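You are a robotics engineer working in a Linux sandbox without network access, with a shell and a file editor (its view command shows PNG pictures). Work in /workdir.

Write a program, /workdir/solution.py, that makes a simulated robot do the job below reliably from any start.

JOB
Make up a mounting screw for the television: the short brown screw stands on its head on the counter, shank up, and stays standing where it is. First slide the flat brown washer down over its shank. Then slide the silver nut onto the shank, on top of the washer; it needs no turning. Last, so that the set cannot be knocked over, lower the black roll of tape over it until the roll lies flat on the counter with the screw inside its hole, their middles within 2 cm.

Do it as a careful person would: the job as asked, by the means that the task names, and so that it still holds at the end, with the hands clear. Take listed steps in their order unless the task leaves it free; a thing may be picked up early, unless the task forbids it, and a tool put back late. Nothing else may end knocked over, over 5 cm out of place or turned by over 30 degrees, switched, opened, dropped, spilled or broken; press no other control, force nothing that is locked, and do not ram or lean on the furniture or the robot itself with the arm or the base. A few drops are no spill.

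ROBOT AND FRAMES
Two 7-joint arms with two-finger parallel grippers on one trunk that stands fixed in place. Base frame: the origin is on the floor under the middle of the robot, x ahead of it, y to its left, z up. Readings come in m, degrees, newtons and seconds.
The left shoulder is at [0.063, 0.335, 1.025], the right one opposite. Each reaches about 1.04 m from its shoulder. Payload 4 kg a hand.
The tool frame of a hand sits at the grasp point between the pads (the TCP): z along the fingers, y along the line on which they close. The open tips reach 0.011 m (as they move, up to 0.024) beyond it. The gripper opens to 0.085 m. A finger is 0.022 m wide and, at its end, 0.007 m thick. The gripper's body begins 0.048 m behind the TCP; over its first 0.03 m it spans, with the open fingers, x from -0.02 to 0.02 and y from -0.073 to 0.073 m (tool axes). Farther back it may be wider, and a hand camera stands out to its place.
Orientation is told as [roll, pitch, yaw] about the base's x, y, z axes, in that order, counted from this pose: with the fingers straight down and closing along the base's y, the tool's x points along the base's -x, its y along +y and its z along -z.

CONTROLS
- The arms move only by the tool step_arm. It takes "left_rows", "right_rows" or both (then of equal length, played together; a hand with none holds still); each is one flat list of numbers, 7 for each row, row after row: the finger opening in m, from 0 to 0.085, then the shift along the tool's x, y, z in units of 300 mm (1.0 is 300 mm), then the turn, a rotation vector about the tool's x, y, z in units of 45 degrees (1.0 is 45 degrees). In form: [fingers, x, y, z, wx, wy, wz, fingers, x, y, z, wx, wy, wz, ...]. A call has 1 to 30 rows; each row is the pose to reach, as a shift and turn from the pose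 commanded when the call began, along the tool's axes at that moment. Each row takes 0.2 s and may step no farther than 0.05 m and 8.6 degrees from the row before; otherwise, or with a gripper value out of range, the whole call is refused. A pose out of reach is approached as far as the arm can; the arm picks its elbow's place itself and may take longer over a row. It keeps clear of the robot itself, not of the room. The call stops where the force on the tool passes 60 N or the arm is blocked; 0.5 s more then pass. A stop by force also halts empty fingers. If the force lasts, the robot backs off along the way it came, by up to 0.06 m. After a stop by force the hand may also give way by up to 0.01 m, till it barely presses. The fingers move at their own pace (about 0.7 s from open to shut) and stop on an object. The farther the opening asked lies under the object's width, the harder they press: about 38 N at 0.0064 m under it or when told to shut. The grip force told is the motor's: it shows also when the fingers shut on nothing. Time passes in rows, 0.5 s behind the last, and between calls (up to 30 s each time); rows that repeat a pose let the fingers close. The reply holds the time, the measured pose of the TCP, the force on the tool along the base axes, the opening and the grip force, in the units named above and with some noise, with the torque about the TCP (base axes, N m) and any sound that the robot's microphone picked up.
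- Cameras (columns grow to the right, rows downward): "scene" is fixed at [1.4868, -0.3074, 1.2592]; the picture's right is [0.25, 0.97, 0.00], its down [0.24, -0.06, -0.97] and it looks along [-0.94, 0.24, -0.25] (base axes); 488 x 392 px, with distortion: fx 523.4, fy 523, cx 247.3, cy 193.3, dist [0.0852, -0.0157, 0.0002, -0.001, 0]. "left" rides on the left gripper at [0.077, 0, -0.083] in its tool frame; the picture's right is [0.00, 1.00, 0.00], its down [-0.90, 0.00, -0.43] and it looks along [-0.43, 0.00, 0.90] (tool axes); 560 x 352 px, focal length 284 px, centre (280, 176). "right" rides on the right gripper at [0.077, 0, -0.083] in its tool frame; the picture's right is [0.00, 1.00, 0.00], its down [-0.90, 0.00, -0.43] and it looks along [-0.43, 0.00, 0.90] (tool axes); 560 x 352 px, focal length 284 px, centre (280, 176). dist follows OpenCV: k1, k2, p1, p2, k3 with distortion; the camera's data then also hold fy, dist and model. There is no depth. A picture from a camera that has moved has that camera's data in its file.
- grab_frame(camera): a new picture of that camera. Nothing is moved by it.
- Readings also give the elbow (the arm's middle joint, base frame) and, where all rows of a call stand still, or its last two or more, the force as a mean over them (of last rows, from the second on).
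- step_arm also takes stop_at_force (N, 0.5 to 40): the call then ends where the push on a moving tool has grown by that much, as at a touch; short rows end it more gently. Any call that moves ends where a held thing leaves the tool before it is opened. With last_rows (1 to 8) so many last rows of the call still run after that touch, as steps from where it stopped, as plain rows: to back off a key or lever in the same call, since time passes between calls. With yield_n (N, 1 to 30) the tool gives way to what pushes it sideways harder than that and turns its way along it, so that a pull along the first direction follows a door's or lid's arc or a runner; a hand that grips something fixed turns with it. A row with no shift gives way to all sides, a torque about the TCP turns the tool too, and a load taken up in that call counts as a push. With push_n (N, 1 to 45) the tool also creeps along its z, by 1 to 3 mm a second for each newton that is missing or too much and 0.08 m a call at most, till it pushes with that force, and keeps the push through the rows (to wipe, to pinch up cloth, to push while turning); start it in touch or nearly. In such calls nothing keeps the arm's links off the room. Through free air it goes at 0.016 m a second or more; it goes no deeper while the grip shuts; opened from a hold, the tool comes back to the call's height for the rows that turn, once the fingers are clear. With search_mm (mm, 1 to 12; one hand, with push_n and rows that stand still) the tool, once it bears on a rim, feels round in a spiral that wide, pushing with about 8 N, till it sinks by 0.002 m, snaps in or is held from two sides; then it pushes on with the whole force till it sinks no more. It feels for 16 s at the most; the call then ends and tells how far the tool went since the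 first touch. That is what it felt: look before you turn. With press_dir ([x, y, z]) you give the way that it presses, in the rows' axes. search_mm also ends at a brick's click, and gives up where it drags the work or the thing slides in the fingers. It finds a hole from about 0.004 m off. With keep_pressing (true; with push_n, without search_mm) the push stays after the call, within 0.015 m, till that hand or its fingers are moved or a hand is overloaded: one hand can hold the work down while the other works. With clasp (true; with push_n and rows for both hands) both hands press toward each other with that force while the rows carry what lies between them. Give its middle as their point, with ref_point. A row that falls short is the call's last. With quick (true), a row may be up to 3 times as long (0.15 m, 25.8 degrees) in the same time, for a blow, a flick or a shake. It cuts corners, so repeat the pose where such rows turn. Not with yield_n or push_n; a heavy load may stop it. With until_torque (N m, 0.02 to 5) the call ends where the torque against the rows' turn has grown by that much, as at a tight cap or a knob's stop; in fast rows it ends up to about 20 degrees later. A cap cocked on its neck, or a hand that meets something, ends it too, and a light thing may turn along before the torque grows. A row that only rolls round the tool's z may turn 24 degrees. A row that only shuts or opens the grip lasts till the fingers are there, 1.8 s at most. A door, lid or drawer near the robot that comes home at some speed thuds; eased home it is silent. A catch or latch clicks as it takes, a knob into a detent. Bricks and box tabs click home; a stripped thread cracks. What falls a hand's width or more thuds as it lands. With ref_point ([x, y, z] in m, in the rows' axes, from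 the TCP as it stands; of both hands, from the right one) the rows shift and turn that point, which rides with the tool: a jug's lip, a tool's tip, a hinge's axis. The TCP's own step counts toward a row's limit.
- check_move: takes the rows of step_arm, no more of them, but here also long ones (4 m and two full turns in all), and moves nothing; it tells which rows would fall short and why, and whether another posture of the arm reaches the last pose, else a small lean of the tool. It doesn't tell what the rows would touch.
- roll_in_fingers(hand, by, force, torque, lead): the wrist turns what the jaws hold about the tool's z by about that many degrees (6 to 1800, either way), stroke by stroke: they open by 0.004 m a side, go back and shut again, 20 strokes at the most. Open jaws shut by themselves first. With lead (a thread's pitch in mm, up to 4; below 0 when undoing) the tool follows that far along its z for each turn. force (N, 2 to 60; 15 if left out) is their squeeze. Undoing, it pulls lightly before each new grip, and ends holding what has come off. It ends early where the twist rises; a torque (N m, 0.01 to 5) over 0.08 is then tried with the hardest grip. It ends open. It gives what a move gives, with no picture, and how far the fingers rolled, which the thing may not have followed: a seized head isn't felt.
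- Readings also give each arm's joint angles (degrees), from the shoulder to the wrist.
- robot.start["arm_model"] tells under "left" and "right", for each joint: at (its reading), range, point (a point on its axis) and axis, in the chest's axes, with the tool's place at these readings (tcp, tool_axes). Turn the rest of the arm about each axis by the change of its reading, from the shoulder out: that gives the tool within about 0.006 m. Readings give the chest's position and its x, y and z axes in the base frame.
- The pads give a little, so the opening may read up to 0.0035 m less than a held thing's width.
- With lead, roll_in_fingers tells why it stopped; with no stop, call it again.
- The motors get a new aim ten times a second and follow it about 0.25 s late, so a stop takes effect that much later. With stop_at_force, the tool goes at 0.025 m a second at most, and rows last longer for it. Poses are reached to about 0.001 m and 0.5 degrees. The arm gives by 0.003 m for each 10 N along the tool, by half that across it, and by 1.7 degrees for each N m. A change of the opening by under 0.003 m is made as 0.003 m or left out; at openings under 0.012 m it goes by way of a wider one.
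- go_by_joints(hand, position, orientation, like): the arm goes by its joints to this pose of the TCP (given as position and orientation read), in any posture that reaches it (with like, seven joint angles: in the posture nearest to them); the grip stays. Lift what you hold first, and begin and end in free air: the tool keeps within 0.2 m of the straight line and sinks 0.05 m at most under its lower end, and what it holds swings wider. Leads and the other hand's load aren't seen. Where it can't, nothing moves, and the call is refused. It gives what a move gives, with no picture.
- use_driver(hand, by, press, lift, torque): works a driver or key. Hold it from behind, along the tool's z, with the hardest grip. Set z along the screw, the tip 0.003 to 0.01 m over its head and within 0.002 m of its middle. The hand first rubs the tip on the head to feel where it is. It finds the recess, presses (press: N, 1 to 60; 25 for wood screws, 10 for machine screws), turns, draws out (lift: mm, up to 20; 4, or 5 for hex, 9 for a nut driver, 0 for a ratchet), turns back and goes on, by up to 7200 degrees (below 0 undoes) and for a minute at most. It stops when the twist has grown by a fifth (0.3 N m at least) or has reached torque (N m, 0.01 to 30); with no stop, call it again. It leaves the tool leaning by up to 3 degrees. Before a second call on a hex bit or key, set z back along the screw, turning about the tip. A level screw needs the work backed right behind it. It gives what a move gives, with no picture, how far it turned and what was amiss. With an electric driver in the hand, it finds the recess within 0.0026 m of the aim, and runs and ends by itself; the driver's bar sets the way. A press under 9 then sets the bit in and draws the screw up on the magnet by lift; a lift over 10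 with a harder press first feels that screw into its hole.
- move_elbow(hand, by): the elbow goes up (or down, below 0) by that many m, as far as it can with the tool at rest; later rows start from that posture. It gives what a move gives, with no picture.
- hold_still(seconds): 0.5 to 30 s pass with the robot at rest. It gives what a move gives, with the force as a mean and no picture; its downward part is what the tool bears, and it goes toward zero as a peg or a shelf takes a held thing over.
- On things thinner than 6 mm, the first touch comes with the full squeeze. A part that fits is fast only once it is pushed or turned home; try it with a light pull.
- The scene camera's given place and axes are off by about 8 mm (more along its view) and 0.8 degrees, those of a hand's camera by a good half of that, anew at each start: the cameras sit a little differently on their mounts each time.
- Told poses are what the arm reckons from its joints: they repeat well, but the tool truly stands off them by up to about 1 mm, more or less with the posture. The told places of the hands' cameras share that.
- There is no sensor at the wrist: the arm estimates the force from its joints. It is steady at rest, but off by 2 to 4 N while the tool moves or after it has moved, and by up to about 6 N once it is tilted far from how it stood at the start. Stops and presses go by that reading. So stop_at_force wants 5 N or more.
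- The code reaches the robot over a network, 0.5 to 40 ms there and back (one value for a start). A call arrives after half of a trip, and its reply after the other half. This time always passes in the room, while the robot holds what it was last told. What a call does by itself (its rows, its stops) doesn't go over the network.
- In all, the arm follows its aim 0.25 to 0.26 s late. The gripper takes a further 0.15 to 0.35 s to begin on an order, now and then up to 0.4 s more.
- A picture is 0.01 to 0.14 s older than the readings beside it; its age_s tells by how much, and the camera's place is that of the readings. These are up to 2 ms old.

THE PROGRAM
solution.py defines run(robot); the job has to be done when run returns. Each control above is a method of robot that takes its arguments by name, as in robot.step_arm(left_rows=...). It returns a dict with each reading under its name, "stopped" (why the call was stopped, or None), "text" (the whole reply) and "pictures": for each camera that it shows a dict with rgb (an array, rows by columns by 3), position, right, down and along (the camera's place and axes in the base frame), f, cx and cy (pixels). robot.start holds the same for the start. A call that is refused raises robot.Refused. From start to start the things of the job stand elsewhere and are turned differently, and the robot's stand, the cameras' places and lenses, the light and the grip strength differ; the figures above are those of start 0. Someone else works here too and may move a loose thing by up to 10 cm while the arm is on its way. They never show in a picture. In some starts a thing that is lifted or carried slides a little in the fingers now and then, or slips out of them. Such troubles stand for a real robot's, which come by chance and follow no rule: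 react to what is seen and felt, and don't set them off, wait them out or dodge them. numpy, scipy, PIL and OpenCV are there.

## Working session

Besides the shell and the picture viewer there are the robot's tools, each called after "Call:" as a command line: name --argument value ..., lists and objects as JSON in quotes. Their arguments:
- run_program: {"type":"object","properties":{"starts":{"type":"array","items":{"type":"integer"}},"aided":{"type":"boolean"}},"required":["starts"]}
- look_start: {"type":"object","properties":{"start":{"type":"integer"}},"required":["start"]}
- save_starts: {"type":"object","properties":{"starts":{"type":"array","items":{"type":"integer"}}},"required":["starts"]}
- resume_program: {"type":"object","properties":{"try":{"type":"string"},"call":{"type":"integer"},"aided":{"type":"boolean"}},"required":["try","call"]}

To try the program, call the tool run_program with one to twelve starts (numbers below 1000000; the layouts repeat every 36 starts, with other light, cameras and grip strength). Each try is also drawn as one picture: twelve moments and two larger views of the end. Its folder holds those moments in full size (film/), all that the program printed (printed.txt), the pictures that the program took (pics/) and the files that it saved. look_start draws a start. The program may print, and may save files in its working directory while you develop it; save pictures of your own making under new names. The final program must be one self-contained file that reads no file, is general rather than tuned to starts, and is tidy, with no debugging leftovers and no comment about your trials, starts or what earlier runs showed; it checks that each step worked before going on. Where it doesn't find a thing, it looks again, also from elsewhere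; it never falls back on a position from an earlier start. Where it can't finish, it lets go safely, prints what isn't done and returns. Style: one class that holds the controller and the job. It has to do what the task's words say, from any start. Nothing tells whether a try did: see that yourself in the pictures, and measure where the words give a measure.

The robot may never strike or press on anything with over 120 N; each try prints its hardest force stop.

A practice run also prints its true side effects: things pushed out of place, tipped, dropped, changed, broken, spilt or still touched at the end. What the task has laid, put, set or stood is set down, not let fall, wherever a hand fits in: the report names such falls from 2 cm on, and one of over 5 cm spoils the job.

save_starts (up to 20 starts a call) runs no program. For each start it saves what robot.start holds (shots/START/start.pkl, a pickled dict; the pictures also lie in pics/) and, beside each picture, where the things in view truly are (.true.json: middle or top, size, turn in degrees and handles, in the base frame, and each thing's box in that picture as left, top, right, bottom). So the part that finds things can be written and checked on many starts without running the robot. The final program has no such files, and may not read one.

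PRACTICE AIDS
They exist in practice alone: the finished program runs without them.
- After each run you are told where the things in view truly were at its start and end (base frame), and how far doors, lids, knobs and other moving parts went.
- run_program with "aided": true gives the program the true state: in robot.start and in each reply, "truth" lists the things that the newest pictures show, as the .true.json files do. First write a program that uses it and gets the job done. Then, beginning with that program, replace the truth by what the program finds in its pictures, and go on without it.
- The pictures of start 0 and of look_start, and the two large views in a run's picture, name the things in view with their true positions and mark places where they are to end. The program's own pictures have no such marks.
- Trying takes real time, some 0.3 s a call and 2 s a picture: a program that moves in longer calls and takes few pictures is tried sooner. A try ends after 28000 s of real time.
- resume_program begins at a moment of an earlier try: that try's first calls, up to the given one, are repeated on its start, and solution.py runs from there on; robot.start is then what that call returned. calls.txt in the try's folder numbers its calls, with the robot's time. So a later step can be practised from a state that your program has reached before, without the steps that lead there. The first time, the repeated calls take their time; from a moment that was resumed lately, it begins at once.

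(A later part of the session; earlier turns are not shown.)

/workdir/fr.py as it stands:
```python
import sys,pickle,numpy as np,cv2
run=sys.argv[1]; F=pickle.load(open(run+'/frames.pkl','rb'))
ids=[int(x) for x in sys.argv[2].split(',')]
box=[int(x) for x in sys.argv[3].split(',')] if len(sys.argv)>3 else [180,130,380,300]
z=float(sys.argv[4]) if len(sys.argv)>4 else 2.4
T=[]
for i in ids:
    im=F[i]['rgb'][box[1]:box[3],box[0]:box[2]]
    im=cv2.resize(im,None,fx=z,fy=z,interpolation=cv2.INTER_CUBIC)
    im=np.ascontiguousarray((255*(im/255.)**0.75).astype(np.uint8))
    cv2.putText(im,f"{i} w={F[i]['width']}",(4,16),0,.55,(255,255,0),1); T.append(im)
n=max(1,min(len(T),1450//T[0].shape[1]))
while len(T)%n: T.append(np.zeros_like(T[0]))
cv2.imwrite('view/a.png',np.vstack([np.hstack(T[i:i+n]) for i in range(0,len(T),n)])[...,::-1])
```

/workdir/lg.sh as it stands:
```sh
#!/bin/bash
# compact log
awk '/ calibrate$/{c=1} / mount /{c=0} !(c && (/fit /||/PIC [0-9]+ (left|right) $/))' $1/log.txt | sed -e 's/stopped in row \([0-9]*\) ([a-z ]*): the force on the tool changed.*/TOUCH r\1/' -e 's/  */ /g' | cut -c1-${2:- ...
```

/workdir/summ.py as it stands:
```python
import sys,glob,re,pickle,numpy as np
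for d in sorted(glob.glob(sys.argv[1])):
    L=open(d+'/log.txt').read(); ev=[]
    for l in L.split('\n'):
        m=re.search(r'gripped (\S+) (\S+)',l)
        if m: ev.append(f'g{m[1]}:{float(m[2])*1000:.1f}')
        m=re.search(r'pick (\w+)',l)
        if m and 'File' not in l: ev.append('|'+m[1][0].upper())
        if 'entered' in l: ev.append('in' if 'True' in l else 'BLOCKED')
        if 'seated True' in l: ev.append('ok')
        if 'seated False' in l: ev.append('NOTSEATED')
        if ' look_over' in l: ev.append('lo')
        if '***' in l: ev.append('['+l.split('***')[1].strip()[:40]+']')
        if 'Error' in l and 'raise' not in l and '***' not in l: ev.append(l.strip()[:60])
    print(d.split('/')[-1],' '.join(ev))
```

Call:
run_program --starts '[16,27,13,7,18,31,5,17]' --aided true

```text
start 16: the program ran to its end; ended at 190 s after 140 calls; force stops 0; side effects: none; picture: runs/018_start16/film.png
truly, at the start (base frame, m): tube washer middle [0.532, -0.092, 0.901], turned -64.0 degrees; tube screw middle [0.448, -0.218, 0.911], turned -90.0 degrees; nut middle [0.386, -0.222, 0.904], turned 6.0 degrees; insulating tape middle [0.844, -0.104, 0.909], turned 0.0 degrees; counter front strip top [0.51, 0.025, 0.9], turned -90.0 degrees; lid middle [0.59, -0.605, 1.11], turned -90.0 degrees; enamel mug middle [0.47, -0.605, 0.94], turned 180.0 degrees; water bottle middle [0.59, -0.605, 1.006], turned -90.0 degrees
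truly, at the end (base frame, m): tube washer middle [0.447, -0.218, 0.908], turned -59.0 degrees; tube screw middle [0.447, -0.218, 0.911], turned -90.0 degrees; nut middle [0.447, -0.218, 0.913], turned 18.0 degrees; insulating tape middle [0.445, -0.216, 0.909], turned 1.0 degrees; counter front strip top [0.51, 0.025, 0.9], turned -90.0 degrees; enamel mug middle [0.47, -0.605, 0.94], turned 180.0 degrees; lid middle [0.59, -0.605, 1.11], turned -90.0 degrees; water bottle middle [0.59, -0.605, 1.006], turned -90.0 degrees; kettle lid middle [0.478, -0.755, 1.037], turned 180.0 degrees
nut: it has shifted in the fingers

start 27: the program ran to its end; ended at 214 s after 160 calls; force stops 0; side effects: none; picture: runs/018_start27/film.png
truly, at the start (base frame, m): tube washer middle [0.555, 0.251, 0.901], turned -31.0 degrees; tube screw middle [0.572, 0.171, 0.911], turned -90.0 degrees; nut middle [0.467, -0.234, 0.904], turned -141.0 degrees; insulating tape middle [0.821, -0.191, 0.909], turned 78.0 degrees; counter front strip top [0.51, 0.025, 0.9], turned -90.0 degrees
truly, at the end (base frame, m): tube washer middle [0.573, 0.171, 0.908], turned -29.0 degrees; tube screw middle [0.573, 0.171, 0.911], turned -90.0 degrees; nut middle [0.572, 0.171, 0.913], turned -77.0 degrees; insulating tape middle [0.573, 0.171, 0.909], turned 112.0 degrees; counter front strip top [0.51, 0.025, 0.9], turned -90.0 degrees; enamel mug middle [0.47, -0.605, 0.94], turned 180.0 degrees; lid middle [0.59, -0.605, 1.11], turned -90.0 degrees; water bottle middle [0.59, -0.605, 1.006], turned -90.0 degrees

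start 13: the program ran to its end; ended at 285 s after 216 calls; force stops 0; side effects: none; picture: runs/018_start13/film.png
truly, at the start (base frame, m): tube washer middle [0.588, 0.073, 0.901], turned -72.0 degrees; tube screw middle [0.524, 0.238, 0.911], turned -90.0 degrees; nut middle [0.468, -0.357, 0.904], turned -79.0 degrees; insulating tape middle [0.723, -0.12, 0.909], turned -149.0 degrees; counter front strip top [0.51, 0.025, 0.9], turned -90.0 degrees
truly, at the end (base frame, m): tube washer middle [0.525, 0.238, 0.908], turned -58.0 degrees; tube screw middle [0.525, 0.238, 0.911], turned -90.0 degrees; nut middle [0.527, 0.239, 0.913], turned -11.0 degrees; insulating tape middle [0.525, 0.238, 0.909], turned -114.0 degrees; counter front strip top [0.51, 0.025, 0.9], turned -90.0 degrees; enamel mug middle [0.47, -0.605, 0.94], turned -180.0 degrees; lid middle [0.59, -0.605, 1.11], turned -90.0 degrees; water bottle middle [0.59, -0.605, 1.006], turned -90.0 degrees; kettle lid middle [0.478, -0.755, 1.037], turned 180.0 degrees
washer: it is no longer where it was
washer: it slipped out of the fingers
nut: it slipped out of the fingers
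tape: it slipped out of the fingers

start 7: the program ran to its end; ended at 167 s after 121 calls; force stops 0; side effects: none; picture: runs/018_start7/film.png
truly, at the start (base frame, m): tube washer middle [0.409, -0.074, 0.901], turned -69.0 degrees; tube screw middle [0.505, -0.042, 0.911], turned -90.0 degrees; nut middle [0.598, -0.124, 0.904], turned 146.0 degrees; insulating tape middle [0.823, -0.313, 0.909], turned 34.0 degrees; counter front strip top [0.51, -0.025, 0.9], turned -90.0 degrees
truly, at the end (base frame, m): tube washer middle [0.506, -0.041, 0.908], turned -72.0 degrees; tube screw middle [0.506, -0.041, 0.911], turned -90.0 degrees; nut middle [0.508, -0.041, 0.913], turned 153.0 degrees; insulating tape middle [0.508, -0.04, 0.909], turned 70.0 degrees; counter front strip top [0.51, -0.025, 0.9], turned -90.0 degrees; enamel mug middle [0.47, -0.655, 0.94], turned 180.0 degrees; lid middle [0.59, -0.655, 1.11], turned -90.0 degrees; water bottle middle [0.59, -0.655, 1.006], turned -90.0 degrees

start 18: the program ran to its end; ended at 396 s after 309 calls; force stops 0; side effects: none; picture: runs/018_start18/film.png
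truly, at the start (base frame, m): tube washer middle [0.633, 0.027, 0.901], turned -155.0 degrees; tube screw middle [0.569, -0.259, 0.911], turned -90.0 degrees; nut middle [0.605, -0.361, 0.904], turned -4.0 degrees; insulating tape middle [0.817, -0.308, 0.909], turned -79.0 degrees; counter front strip top [0.51, -0.025, 0.9], turned -90.0 degrees; cross-head screwdriver middle [0.876, 0.23, 0.913], turned 16.0 degrees; flat screwdriver middle [0.827, 0.337, 0.912], turned 32.0 degrees; black rag middle [0.904, 0.053, 0.91], its own corners [[0.748, 0.068, 0.903], [0.897, -0.096, 0.903], [1.063, 0.06, 0.901], [0.903, 0.104, 0.908]], 60% lying open; lid middle [0.59, -0.655, 1.11], turned -90.0 degrees
truly, at the end (base frame, m): tube washer middle [0.57, -0.257, 0.908], turned -171.0 degrees; tube screw middle [0.57, -0.257, 0.911], turned -87.0 degrees; nut middle [0.604, -0.361, 0.904], turned 4.0 degrees; insulating tape middle [0.817, -0.308, 0.909], turned -79.0 degrees; counter front strip top [0.51, -0.025, 0.9], turned -90.0 degrees; water bottle middle [0.59, -0.655, 1.006], turned -90.0 degrees; enamel mug middle [0.47, -0.655, 0.94], turned 180.0 degrees; lid middle [0.59, -0.655, 1.11], turned -90.0 degrees
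washer: the fingers did not take it
washer: it slipped out of the fingers
nut: it has shifted in the fingers
nut: it has shifted in the fingers
nut: it has shifted in the fingers
nut: it has shifted in the fingers
nut: it has shifted in the fingers
nut: it has shifted in the fingers
nut: it has shifted in the fingers
nut: it has shifted in the fingers
Traceback (most recent call last):
  File "solution.py", line 788, in run
    try: j.work()
         ~~~~~~^^
  File "solution.py", line 725, in work
    self.fit_part(kind)
    ~~~~~~~~~~~~~^^^^^^
  File "solution.py", line 716, in fit_part
    raise LookupError(f"no way was found to bring the {kind} onto the screw")
LookupError: no way was found to bring the nut onto the screw

start 31: the program ran to its end; ended at 275 s after 211 calls; force stops 0; side effects: none; picture: runs/018_start31/film.png
truly, at the start (base frame, m): tube washer middle [0.603, 0.162, 0.901], turned -177.0 degrees; tube screw middle [0.529, 0.255, 0.911], turned -90.0 degrees; nut middle [0.639, -0.241, 0.904], turned 114.0 degrees; insulating tape middle [0.727, -0.271, 0.909], turned -84.0 degrees; counter front strip top [0.51, 0.075, 0.9], turned -90.0 degrees
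truly, at the end (base frame, m): tube washer middle [0.533, 0.254, 0.908], turned -178.0 degrees; tube screw middle [0.532, 0.254, 0.911], turned -89.0 degrees; nut middle [0.532, 0.253, 0.913], turned 171.0 degrees; insulating tape middle [0.532, 0.254, 0.909], turned -38.0 degrees; counter front strip top [0.51, 0.075, 0.9], turned -90.0 degrees; enamel mug middle [0.47, -0.555, 0.94], turned 180.0 degrees; lid middle [0.59, -0.555, 1.11], turned -90.0 degrees; kettle lid middle [0.478, -0.705, 1.037], turned 180.0 degrees; water bottle middle [0.59, -0.555, 1.006], turned -90.0 degrees; stove kettle middle [0.495, -0.705, 1.012], turned 180.0 degrees
washer: the fingers did not take it
washer: the fingers did not take it
washer: it has shifted in the fingers

start 5: the program ran to its end; ended at 209 s after 155 calls; force stops 0; side effects: none; picture: runs/018_start5/film.png
truly, at the start (base frame, m): tube washer middle [0.525, 0.129, 0.901], turned 63.0 degrees; tube screw middle [0.415, -0.045, 0.911], turned -90.0 degrees; nut middle [0.42, -0.305, 0.904], turned -41.0 degrees; insulating tape middle [0.672, -0.377, 0.909], turned -7.0 degrees; counter front strip top [0.46, -0.025, 0.9], turned -90.0 degrees; lid middle [0.54, -0.655, 1.11], turned -90.0 degrees; water bottle middle [0.54, -0.655, 1.006], turned -90.0 degrees; enamel mug middle [0.42, -0.655, 0.94], turned 180.0 degrees; steel parts dish middle [0.7, -0.6, 0.921], turned -90.0 degrees; kettle lid middle [0.428, -0.805, 1.037], turned 180.0 degrees; stove kettle middle [0.445, -0.805, 1.012], turned 180.0 degrees; cross-head screwdriver middle [0.826, 0.23, 0.913], turned 16.0 degrees
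truly, at the end (base frame, m): tube washer middle [0.416, -0.047, 0.908], turned 28.0 degrees; tube screw middle [0.416, -0.047, 0.911], turned -88.0 degrees; insulating tape middle [0.417, -0.047, 0.909], turned 37.0 degrees; counter front strip top [0.46, -0.025, 0.9], turned -90.0 degrees; enamel mug middle [0.42, -0.655, 0.94], turned 180.0 degrees; water bottle middle [0.54, -0.655, 1.006], turned -90.0 degrees; kettle lid middle [0.428, -0.805, 1.037], turned 180.0 degrees

start 17: the program ran to its end; ended at 298 s after 249 calls; force stops 0; side effects: nut tipped; picture: runs/018_start17/film.png
truly, at the start (base frame, m): tube washer middle [0.572, -0.096, 0.901], turned -87.0 degrees; tube screw middle [0.516, -0.208, 0.911], turned -90.0 degrees; nut middle [0.429, -0.173, 0.904], turned -116.0 degrees; insulating tape middle [0.869, -0.272, 0.909], turned 97.0 degrees; counter front strip top [0.56, 0.025, 0.9], turned -90.0 degrees; lid middle [0.64, -0.605, 1.11], turned -90.0 degrees; enamel mug middle [0.52, -0.605, 0.94], turned 180.0 degrees
truly, at the end (base frame, m): nut middle [0.517, -0.209, 0.913], turned -105.0 degrees; insulating tape middle [0.518, -0.208, 0.909], turned 108.0 degrees; counter front strip top [0.56, 0.025, 0.9], turned -90.0 degrees; enamel mug middle [0.52, -0.605, 0.94], turned 180.0 degrees; lid middle [0.64, -0.605, 1.11], turned -90.0 degrees
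washer: the fingers did not take it
washer: the fingers did not take it
nut: it slipped out of the fingers
nut: it slipped out of the fingers
nut: it has shifted in the fingers
nut: it has shifted in the fingers
```

```bash
cd /workdir && python3 summ.py 'runs/018_*'
```

```text
018_start13 |W [washer: it is no longer where it was] |W lo g-10:25.5 [washer: it slipped out of the fingers] |W lo g-10:25.5 in ok |N g0:16.1 [nut: it slipped out of the fingers] |N lo g0:16.3 in ok |T g0:60.5 [tape: it slipped out of the fingers] |T lo g0:60.0 in ok
018_start16 |W g10:25.7 in ok |N g0:16.0 [nut: it has shifted in the fingers] |N lo g0:16.3 in ok |T g0:60.0 in ok
018_start17 |W g0:18.0 [washer: the fingers did not take it] |W lo g0:17.0 [washer: the fingers did not take it] |W lo g-10:25.7 in ok |N g0:16.1 [nut: it slipped out of the fingers] |N lo g0:16.1 [nut: it slipped out of the fingers] |N lo g0:16.1 [nut: it has shifted in the fingers] |N lo g0:16.1 [nut: it has shifted in the fingers] |N lo g0:16.4 in ok |T lo lo lo lo g0:62.0 in ok
018_start18 |W g0:18.1 [washer: the fingers did not take it] |W lo g10:25.5 [washer: it slipped out of the fingers] NOTSEATED |W lo g-10:26.3 in ok |N g0:16.3 [nut: it has shifted in the fingers] |N lo g0:15.9 [nut: it has shifted in the fingers] |N lo g0:15.9 [nut: it has shifted in the fingers] |N lo g0:16.3 [nut: it has shifted in the fingers] |N lo g0:16.3 [nut: it has shifted in the fingers] |N lo g0:15.9 [nut: it has shifted in the fingers] |N lo g0:16.3 [nut: it has shifted in the fingers] |N lo g0:15.9 [nut: it has shifted in the fingers] LookupError: no way was found to bring the nut onto the scre
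018_start27 |W g-10:26.0 in ok |N g0:16.4 in ok |T lo lo lo lo g0:61.6 in ok
018_start31 |W g0:18.0 [washer: the fingers did not take it] |W lo g0:17.6 [washer: the fingers did not take it] |W lo g-10:26.3 BLOCKED [washer: it has shifted in the fingers] |W lo g10:25.6 in ok |N g0:16.6 in ok |T g0:61.9 in ok
018_start5 |W g-10:25.6 BLOCKED in ok |N g0:16.4 in ok |T g0:62.0 in ok
018_start7 |W g0:25.6 in ok |N g0:16.4 in ok |T lo lo lo g0:62.0 in ok
```

```bash
cd /workdir && ./lg.sh runs/018_start17 190 | grep -v -e hints -e "fit washer.* 0\.[0-3]"| sed -n '/pick washer/,/pick tape/p' | grep -v -e inspect -e " find " -e "^ [0-9.]* thread" | head -150
```

```text
 33.0 pick washer
 35.4 PIC 1 right 
 35.4 fit washer [573.74 -93.04 899.57] 1.0
 35.4 calibrate
 58.0 mount [-4.26 1.92 0.78] [0.12 0.12 0.3 ] [ 515.88 -208.39 900. ]
 62.2 PIC 10 right 
 62.2 fit washer [571.09 -96.83 898.89] 1.0
 62.2 grasp right [25.12 0. ]
 64.2 move [1.01 0.53 2.91] [1.1, -0.6, -0.1] 0.0335 
 65.2 PIC 11 right 
 65.2 fit washer [571.32 -96.69 899.24] 0.96
 65.2 grasp washer [ 0.57 -0.1 0.9 ]
 66.7 move [0.58 0.29 1.88] [1.0, -0.3, 0.7] 0.0335 
 68.4 move [0.48 0.49 3.88] [0.3, -0.2, 3.0] 0.0341 
 71.2 move [0.23 0.25 3.73] [1.0, -0.1, 1.8] 0.018 
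 71.2 gripped 0 0.018 [1.0, -0.1, 1.8]
 72.2 PIC 12 right {'washer': ([0.572, -0.096, 0.902], 0)}
 74.0 *** washer: the fingers did not take it
 74.9 pick washer
 74.9 look_over [ 0.57 -0.09 0.9 ]
 77.3 PIC 13 right {'washer': ([0.572, -0.096, 0.901], 0)}
 80.4 PIC 14 right 
 80.4 fit washer [571.18 -96.69 898.78] 1.0
 80.4 grasp right [25.12 0. ]
 83.0 PIC 15 right 
 83.0 fit washer [571.43 -96.74 899.22] 1.0
 83.0 grasp washer [ 0.57 -0.1 0.9 ]
 84.6 move [-0.23 0.54 1.58] [0.4, -0.4, 1.5] 0.0344 
 86.3 move [0.07 0.74 3.78] [-0.5, -1.9, 4.5] 0.0344 
 88.9 move [0.35 0.12 3.83] [1.2, 0.0, 1.9] 0.017 
 88.9 gripped 0 0.017 [1.2, 0.0, 1.9]
 89.9 PIC 16 right {'washer': ([0.572, -0.096, 0.902], 0)}
 91.7 *** washer: the fingers did not take it
 92.6 pick washer
 92.6 look_over [ 0.57 -0.1 0.9 ]
 95.1 PIC 17 right {'washer': ([0.572, -0.097, 0.901], 0)}
 98.0 PIC 18 right 
 98.0 fit washer [571.97 -97.95 898.78] 1.0
 98.0 grasp right [24.97 0. ]
 100.6 PIC 19 right 
 100.6 fit washer [572.05 -97.86 899.29] 0.97
 100.6 grasp washer [ 0.57 -0.1 0.9 ]
 102.2 move [0.25 0.46 1.98] [0.3, -0.1, -0.2] 0.0341 
 103.9 move [0.35 0.86 4.08] [-0.4, -0.6, 2.3] 0.0344 
 117.5 gripped -10 0.0257 [0.9, -0.4, 3.6]
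 118.5 PIC 20 right {'washer': ([0.572, -0.097, 0.902], 0)}
 118.5 fit washer [572.01 -97.36 900. ] 1.0
 118.5 held [ 0.71 0.17 23.6 ] tilt [0. 0.] w 0.0257 21.5
 119.6 take_aim
 121.9 PIC 21 right {'washer': ([0.488, -0.216, 0.927], 0)}
 121.9 fit washer [ 487.33 -215.69 926.1 ] 1.0
 121.9 held [ 0.7 0.01 23.6 ] tilt [-1.14 -0.03] w 0.0257 21.0
 121.9 fit screw [ 515.63 -208.35 899.58] 1.0
 121.9 enter [ 0.52 -0.21 0.92]
 123.5 move [ 0.11 0.16 -1.71] part-screw [-1.79 -0.36 24.01] [-0.5, -1.0, 0.4] 0.0257 
 128.0 move [ 0.57 -0.57 -2.11] part-screw [ 1.32 -0.43 16.19] [0.0, -0.3, -0.4] 0.0257 
 128.0 entered True
 130.5 move [-0.18 0.18 4.09] part-screw [ 1.16 -0.32 6.39] [-0.2, -0.8, 1.2] 0.0257 TOUCH r10
 130.5 release
 133.2 is_seated washer
 135.5 PIC 22 right {'washer': ([0.517, -0.208, 0.908], 0), 'screw': ([0.517, -0.209, 0.911], 0)}
 135.5 fit stack [ 516.26 -208.89 900. ] 1.0
 135.5 seated True
 135.5 pick nut
 137.6 PIC 23 right 
 137.6 fit nut [ 428.85 -173.19 900.75] 0.75
 137.6 grasp right [3.34 0. ]
 140.2 PIC 24 right 
 140.2 fit nut [ 429.11 -173.34 901.04] 0.66
 140.2 grasp nut [ 0.43 -0.17 0.9 ]
 141.7 move [ 0.29 -0.36 -0.36] [0.8, -0.8, 0.6] 0.0279 
 143.6 move [ 0.09 -0.46 3.74] [0.0, -1.5, 0.4] 0.0279 TOUCH r6
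 146.2 gripped 0 0.0161 [0.2, -0.5, -0.8]
 147.3 PIC 25 right {'nut': ([0.429, -0.174, 0.904], 0)}
 147.3 fit nut [ 428.85 -173.76 900. ] 0.42
 147.3 held [-0.24 -0.1 25.6 ] tilt [0. 0.] w 0.0161 16.1
 148.5 move [-0.5 -0. 0.1] [-0.2, -0.5, -1.8] 0.0084 stopped in row 3 (right hand): the held thing left the tool; the commanded pose is now the
 148.5 *** nut: it slipped out of the fingers
 149.2 pick nut
 149.2 look_over [ 0.43 -0.17 0.9 ]
 151.8 PIC 26 right {'nut': ([0.436, -0.176, 0.904], 180)}
 154.6 PIC 27 right 
 154.6 fit nut [ 435.97 -176.5 901.04] 0.64
 154.6 grasp right [18.15 0. ]
 157.2 PIC 28 right 
 157.2 fit nut [ 436.19 -176.59 901.27] 0.73
 157.2 grasp nut [ 0.44 -0.18 0.9 ]
 158.8 move [-0.99 0.29 -0.26] [0.9, 0.4, 0.4] 0.0279 
 160.4 move [0.01 0.69 4.04] [0.6, -0.5, 1.8] 0.0279 TOUCH r6
 163.3 gripped 0 0.0161 [0.9, -0.3, -0.6]
 164.3 PIC 29 right {'nut': ([0.435, -0.176, 0.904], 180)}
 164.3 fit nut [ 435.06 -176.15 900. ] 0.68
 164.3 held [-1.21 -0.06 25.6 ] tilt [0. 0.] w 0.0161 16.3
 165.4 take_aim
 166.5 move [ 0.35 -1.02 -0.6 ] [0.0, 0.2, -0.3] 0.0084 stopped in row 2 (right hand): the held thing left the tool; the commanded pose is now the
 166.5 *** nut: it slipped out of the fingers
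 167.2 pick nut
 167.2 look_over [ 0.49 -0.22 0.9 ]
 170.0 PIC 30 right {'nut': ([0.49, -0.212, 0.904], 180)}
 172.9 PIC 31 right 
 172.9 fit nut [ 490.52 -211.79 901.23] 0.84
 172.9 grasp right [16.82 0. ]
 175.1 PIC 32 right 
 175.1 fit nut [ 490.57 -211.7 901. ] 0.84
 175.1 grasp nut [ 0.49 -0.21 0.9 ]
 176.6 move [-0.37 0.4 -0.16] [1.0, -1.7, 1.2] 0.0276 
 178.5 move [-0.77 -0. 3.84] [0.5, -1.7, 1.6] 0.0276 TOUCH r6
 181.3 gripped 0 0.0161 [0.1, -1.2, 0.3]
 182.4 PIC 33 right 
 182.4 fit nut [ 489.63 -212.22 900. ] 0.7
 182.4 held [-1.07 -0.06 25.5 ] tilt [0. 0.] w 0.0161 14.8
 184.4 take_aim
 186.3 PIC 34 right {'nut': ([0.493, -0.215, 0.932], 180)}
 186.3 fit nut [ 491.27 -220.03 928.2 ] 0.29
 186.3 *** nut: it has shifted in the fingers
 186.3 put_back
 191.2 move [0.31 0.01 5.9 ] part-screw [-38.36 -5.05 -0.1 ] [0.3, -0.8, 1.6] 0.0161 TOUCH r15
 191.2 release
 194.0 pick nut
 194.0 look_over [ 0.48 -0.21 0.9 ]
 196.3 PIC 35 right {'nut': ([0.479, -0.214, 0.904], 180)}
 199.0 PIC 36 right 
 199.0 fit nut [ 479.22 -213.59 901.21] 0.86
 199.0 grasp right [16.95 0. ]
 201.8 PIC 37 right 
 201.8 fit nut [ 479.24 -213.82 900.59] 0.84
 201.8 grasp nut [ 0.48 -0.21 0.9 ]
 203.3 move [ 0.16 -0.48 -0.26] [-0.5, -1.2, 0.9] 0.0279 
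 205.3 move [0.16 0.52 3.84] [1.7, -1.0, 1.0] 0.0279 TOUCH r6
 208.1 gripped 0 0.0161 [2.1, -0.8, -1.1]
 209.1 PIC 38 right {'nut': ([0.479, -0.213, 0.904], 180)}
 209.1 fit nut [ 478.44 -213.63 900. ] 0.79
 209.1 held [-0.89 -0.03 25.7 ] tilt [0. 0.] w 0.0161 15.8
 210.9 take_aim
 212.7 PIC 39 right {'nut': ([0.493, -0.215, 0.932], 180)}
 212.7 fit nut [ 491.17 -220.18 928.1 ] 0.27
 212.7 *** nut: it has shifted in the fingers
 212.7 put_back
 217.6 move [-0.17 0.14 6. ] part-screw [-38.91 -4.83 0. ] [0.2, -0.8, 0.1] 0.0161 TOUCH r15
 217.6 release
 220.4 pick nut
 220.4 look_over [ 0.48 -0.21 0.9 ]
 222.8 PIC 40 right 
 225.5 PIC 41 right 
 225.5 fit nut [ 478.85 -213.43 901.26] 0.84
 225.5 grasp right [17.97 0. ]
 228.2 PIC 42 right 
 228.2 fit nut [ 478.67 -213.21 901.28] 0.85
 228.2 grasp nut [ 0.48 -0.21 0.9 ]
 229.7 move [ 0.03 -0.09 -0.36] [-0.2, -0.3, 0.9] 0.0276 
```

View /workdir/runs/018_start17/film.png

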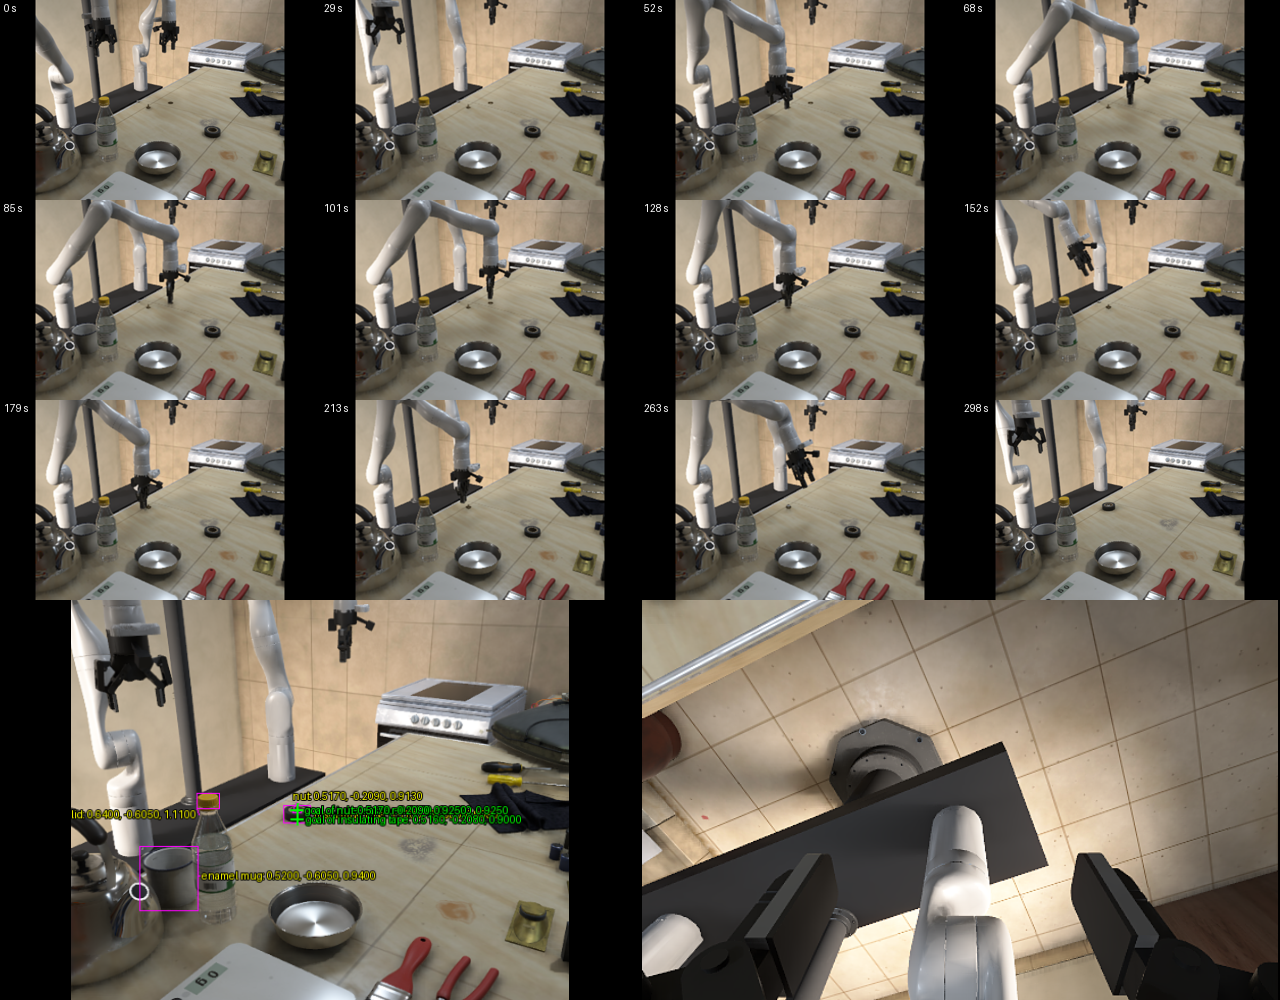

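```bash
cd /workdir && python3 fr.py runs/018_start17 23,24,25,27,28,29,32,33,34 240,165,330,260 5
```

```text
(no output)
```

View /workdir/view/a.png

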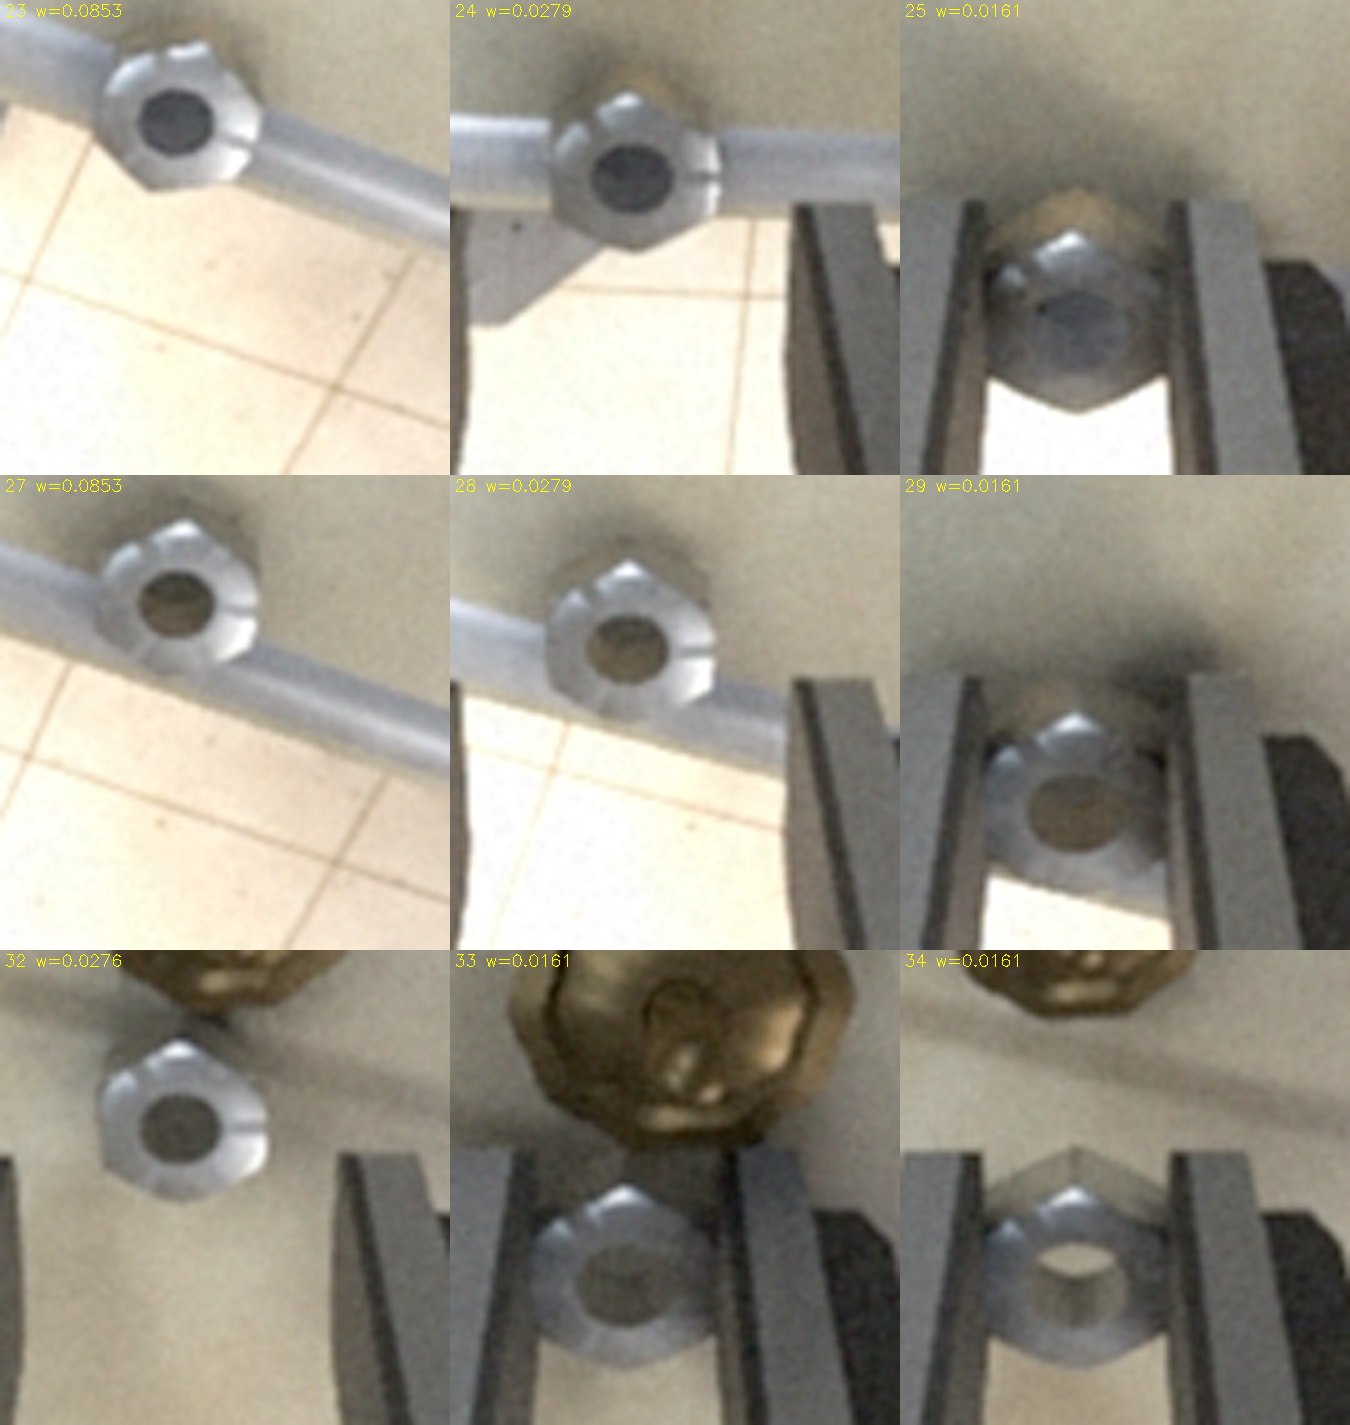

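```bash
cd /workdir && for s in 18 31; do echo == $s; ./lg.sh runs/018_start$s 150 | sed -n '/ mount /,/pick nut/p' | grep -e move -e "\*\*\*" -e gripped -e held -e "{'washer" -e entered | grep -v hints| head -40; done
```

```text
== 18
 69.8 move [0.09 0.2 1.51] [0.7, -0.1, -2.6] 0.034 
 71.7 move [ 0.49 -0.3 3.41] [-0.9, -0.3, -0.2] 0.034 TOUCH r6
 74.9 move [-0.36 0.33 3.63] [-1.5, 0.7, 0.6] 0.0181 stopped in row 5 (right hand): the held thing left the tool; the commanded pose is now the
 74.9 gripped 0 0.0181 [-1.5, 0.7, 0.6]
 75.9 PIC 12 right {'washer': ([0.635, 0.024, 0.902], 0)}
 77.7 *** washer: the fingers did not take it
 88.2 PIC 13 left {'washer': ([0.635, 0.024, 0.901], 0)}
 103.4 move [ 0.09 0.01 -0.29] [0.6, 0.3, -1.5] 0.034 
 105.2 move [0.49 0.41 3.51] [-1.1, 0.4, 0.7] 0.034 TOUCH r6
 112.6 gripped 10 0.0255 [-1.1, 1.4, 0.7]
 113.6 PIC 16 right {'washer': ([0.635, 0.024, 0.902], 0)}
 113.6 held [-1.04 0.03 23.98] tilt [0. 0.] w 0.0255 38.1
 118.1 PIC 17 right {'washer': ([0.539, -0.263, 0.928], 0)}
 118.1 held [-1. -0.01 23.98] tilt [-0.77 -0.51] w 0.0255 38.3
 119.6 move [-0.32 -0.35 -0.79] [-1.5, -0.2, -2.1] 0.0178 stopped in row 5 (right hand): the held thing left the tool; the commanded pose is now the
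 119.6 *** washer: it slipped out of the fingers
 123.2 PIC 18 right {'washer': ([0.575, -0.281, 0.901], 0), 'screw': ([0.57, -0.257, 0.911], 0)}
 141.2 move [-0.22 0.12 -0.52] [-0.9, -0.6, -0.7] 0.0337 
 143.2 move [ 0.08 -0.08 3.58] [-1.7, 1.1, -0.4] 0.034 TOUCH r6
 155.5 gripped -10 0.0263 [-1.2, 0.2, 0.0]
 156.5 PIC 24 right {'washer': ([0.575, -0.281, 0.902], 0)}
 156.5 held [ 0.61 0.01 23.6 ] tilt [0. 0.] w 0.0263 38.5
 162.8 PIC 25 right {'washer': ([0.54, -0.263, 0.93], 0)}
 162.8 held [ 0.58 -0.12 23.6 ] tilt [-1.05 0.14] w 0.0263 38.0
 164.4 move [0.02 0.26 0.42] part-screw [-1.94 -0.1 26.12] [-1.2, 0.5, -2.0] 0.0263 
 168.9 move [0.11 0.31 0.19] part-screw [ 0.82 0.42 18.49] [0.0, -0.1, -0.5] 0.0263 
 168.9 entered True
 171.7 move [-0.02 0.01 3.79] part-screw [0.72 0.42 6.09] [-1.2, -0.3, 0.7] 0.0263 TOUCH r11
 177.1 PIC 26 right {'washer': ([0.57, -0.257, 0.908], 0)}
== 31
 65.2 move [ 0.75 -0.36 1.38] [0.4, 0.4, -0.8] 0.0338 
 66.9 move [ 0.25 -0.26 3.88] [0.0, 0.0, 2.7] 0.0338 
 69.5 move [ 0.44 -0.41 3.93] [0.8, -0.8, 1.9] 0.018 
 69.5 gripped 0 0.018 [0.8, -0.8, 1.9]
 72.2 *** washer: the fingers did not take it
 75.5 PIC 13 left {'washer': ([0.604, 0.163, 0.901], 0)}
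 82.6 move [0.35 0.48 1.48] [1.2, -0.1, 0.8] 0.0346 
 84.3 move [0.35 0.08 3.78] [0.7, 0.5, 3.5] 0.0346 
 86.9 move [ 0.53 -0.77 3.83] [0.7, -1.9, 1.6] 0.0176 
 86.9 gripped 0 0.0176 [0.7, -1.9, 1.6]
 87.9 PIC 16 left {'washer': ([0.605, 0.164, 0.901], 0)}
 89.6 *** washer: the fingers did not take it
 92.9 PIC 17 left {'washer': ([0.605, 0.168, 0.901], 0)}
 100.0 move [0.5 0.79 1.38] [1.1, -0.2, 1.2] 0.0338 
 101.7 move [-0.2 0.09 4.08] [0.7, 0.1, 4.8] 0.0346 
 115.5 gripped -10 0.0263 [2.9, -1.7, 5.0]
 116.5 PIC 20 left {'washer': ([0.604, 0.168, 0.902], 0)}
 116.5 held [-1.09 -0.02 23.89] tilt [0. 0.] w 0.0263 25.4
 118.9 move [-0.22 1.15 -2.8 ] part-screw [-28.97 6.03 25.2 ] [0.4, 1.1, 0.9] 0.0263 
 119.9 PIC 21 left {'washer': ([0.501, 0.261, 0.926], 0)}
 119.9 held [-1.08 0.06 23.89] tilt [-0.43 -0.21] w 0.0263 25.3
 121.5 move [ 0.12 0.6 -2.6 ] part-screw [-1.87 0.85 23.1 ] [2.0, -0.5, -0.1] 0.0263 
 126.0 move [0.78 0.58 2.01] part-screw [ 1.72 0.41 20.3 ] [0.5, -1.6, 6.9] 0.0263 
 126.0 entered False
 127.9 move [-0.25 -0.38 -3.29] part-screw [-28.96 4.53 24.7 ] [1.3, -0.8, -0.7] 0.0263 
 128.9 PIC 22 left {'washer': ([0.501, 0.259, 0.926], 27), 'screw': ([0.531, 0.255, 0.911], 0)}
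 128.9 *** washer: it has shifted in the fingers
 129.6 move [-0.03 0.01 -3.69] part-screw [-28.7 4.44 24.31] [1.4, -0.9, -1.2] 0.0263 
 134.5 move [-0.65 -0.44 6.01] part-screw [ 74.3 -87.52 0.01] [0.3, -0.1, 1.0] 0.0263 TOUCH r15
 139.8 PIC 23 left {'washer': ([0.604, 0.167, 0.901], 0)}
 147.0 move [ 0.42 0.34 -0.22] [0.1, -0.1, 0.7] 0.0338 
 148.9 move [-0.18 -0.36 3.98] [0.7, 0.5, 0.5] 0.0338 TOUCH r6
 156.1 gripped 10 0.0256 [1.2, 0.6, 3.6]
 157.1 PIC 26 left {'washer': ([0.604, 0.167, 0.902], 0)}
 157.1 held [-0.4 -0.02 23.8 ] tilt [0. 0.] w 0.0256 25.3
 160.6 PIC 27 left {'washer': ([0.5, 0.26, 0.929], 0)}
 160.6 held [-0.43 0.02 23.8 ] tilt [-0.53 -0.35] w 0.0256 25.2
 162.2 move [ 0.59 0.45 -0.86] part-screw [-1.42 0.65 24.83] [0.0, -0.6, 0.6] 0.0256 
 166.7 move [-0.04 -0.38 -0.8 ] part-screw [ 0.81 -0.55 17.5 ] [2.6, 0.1, 1.1] 0.0256 
 166.7 entered True
```

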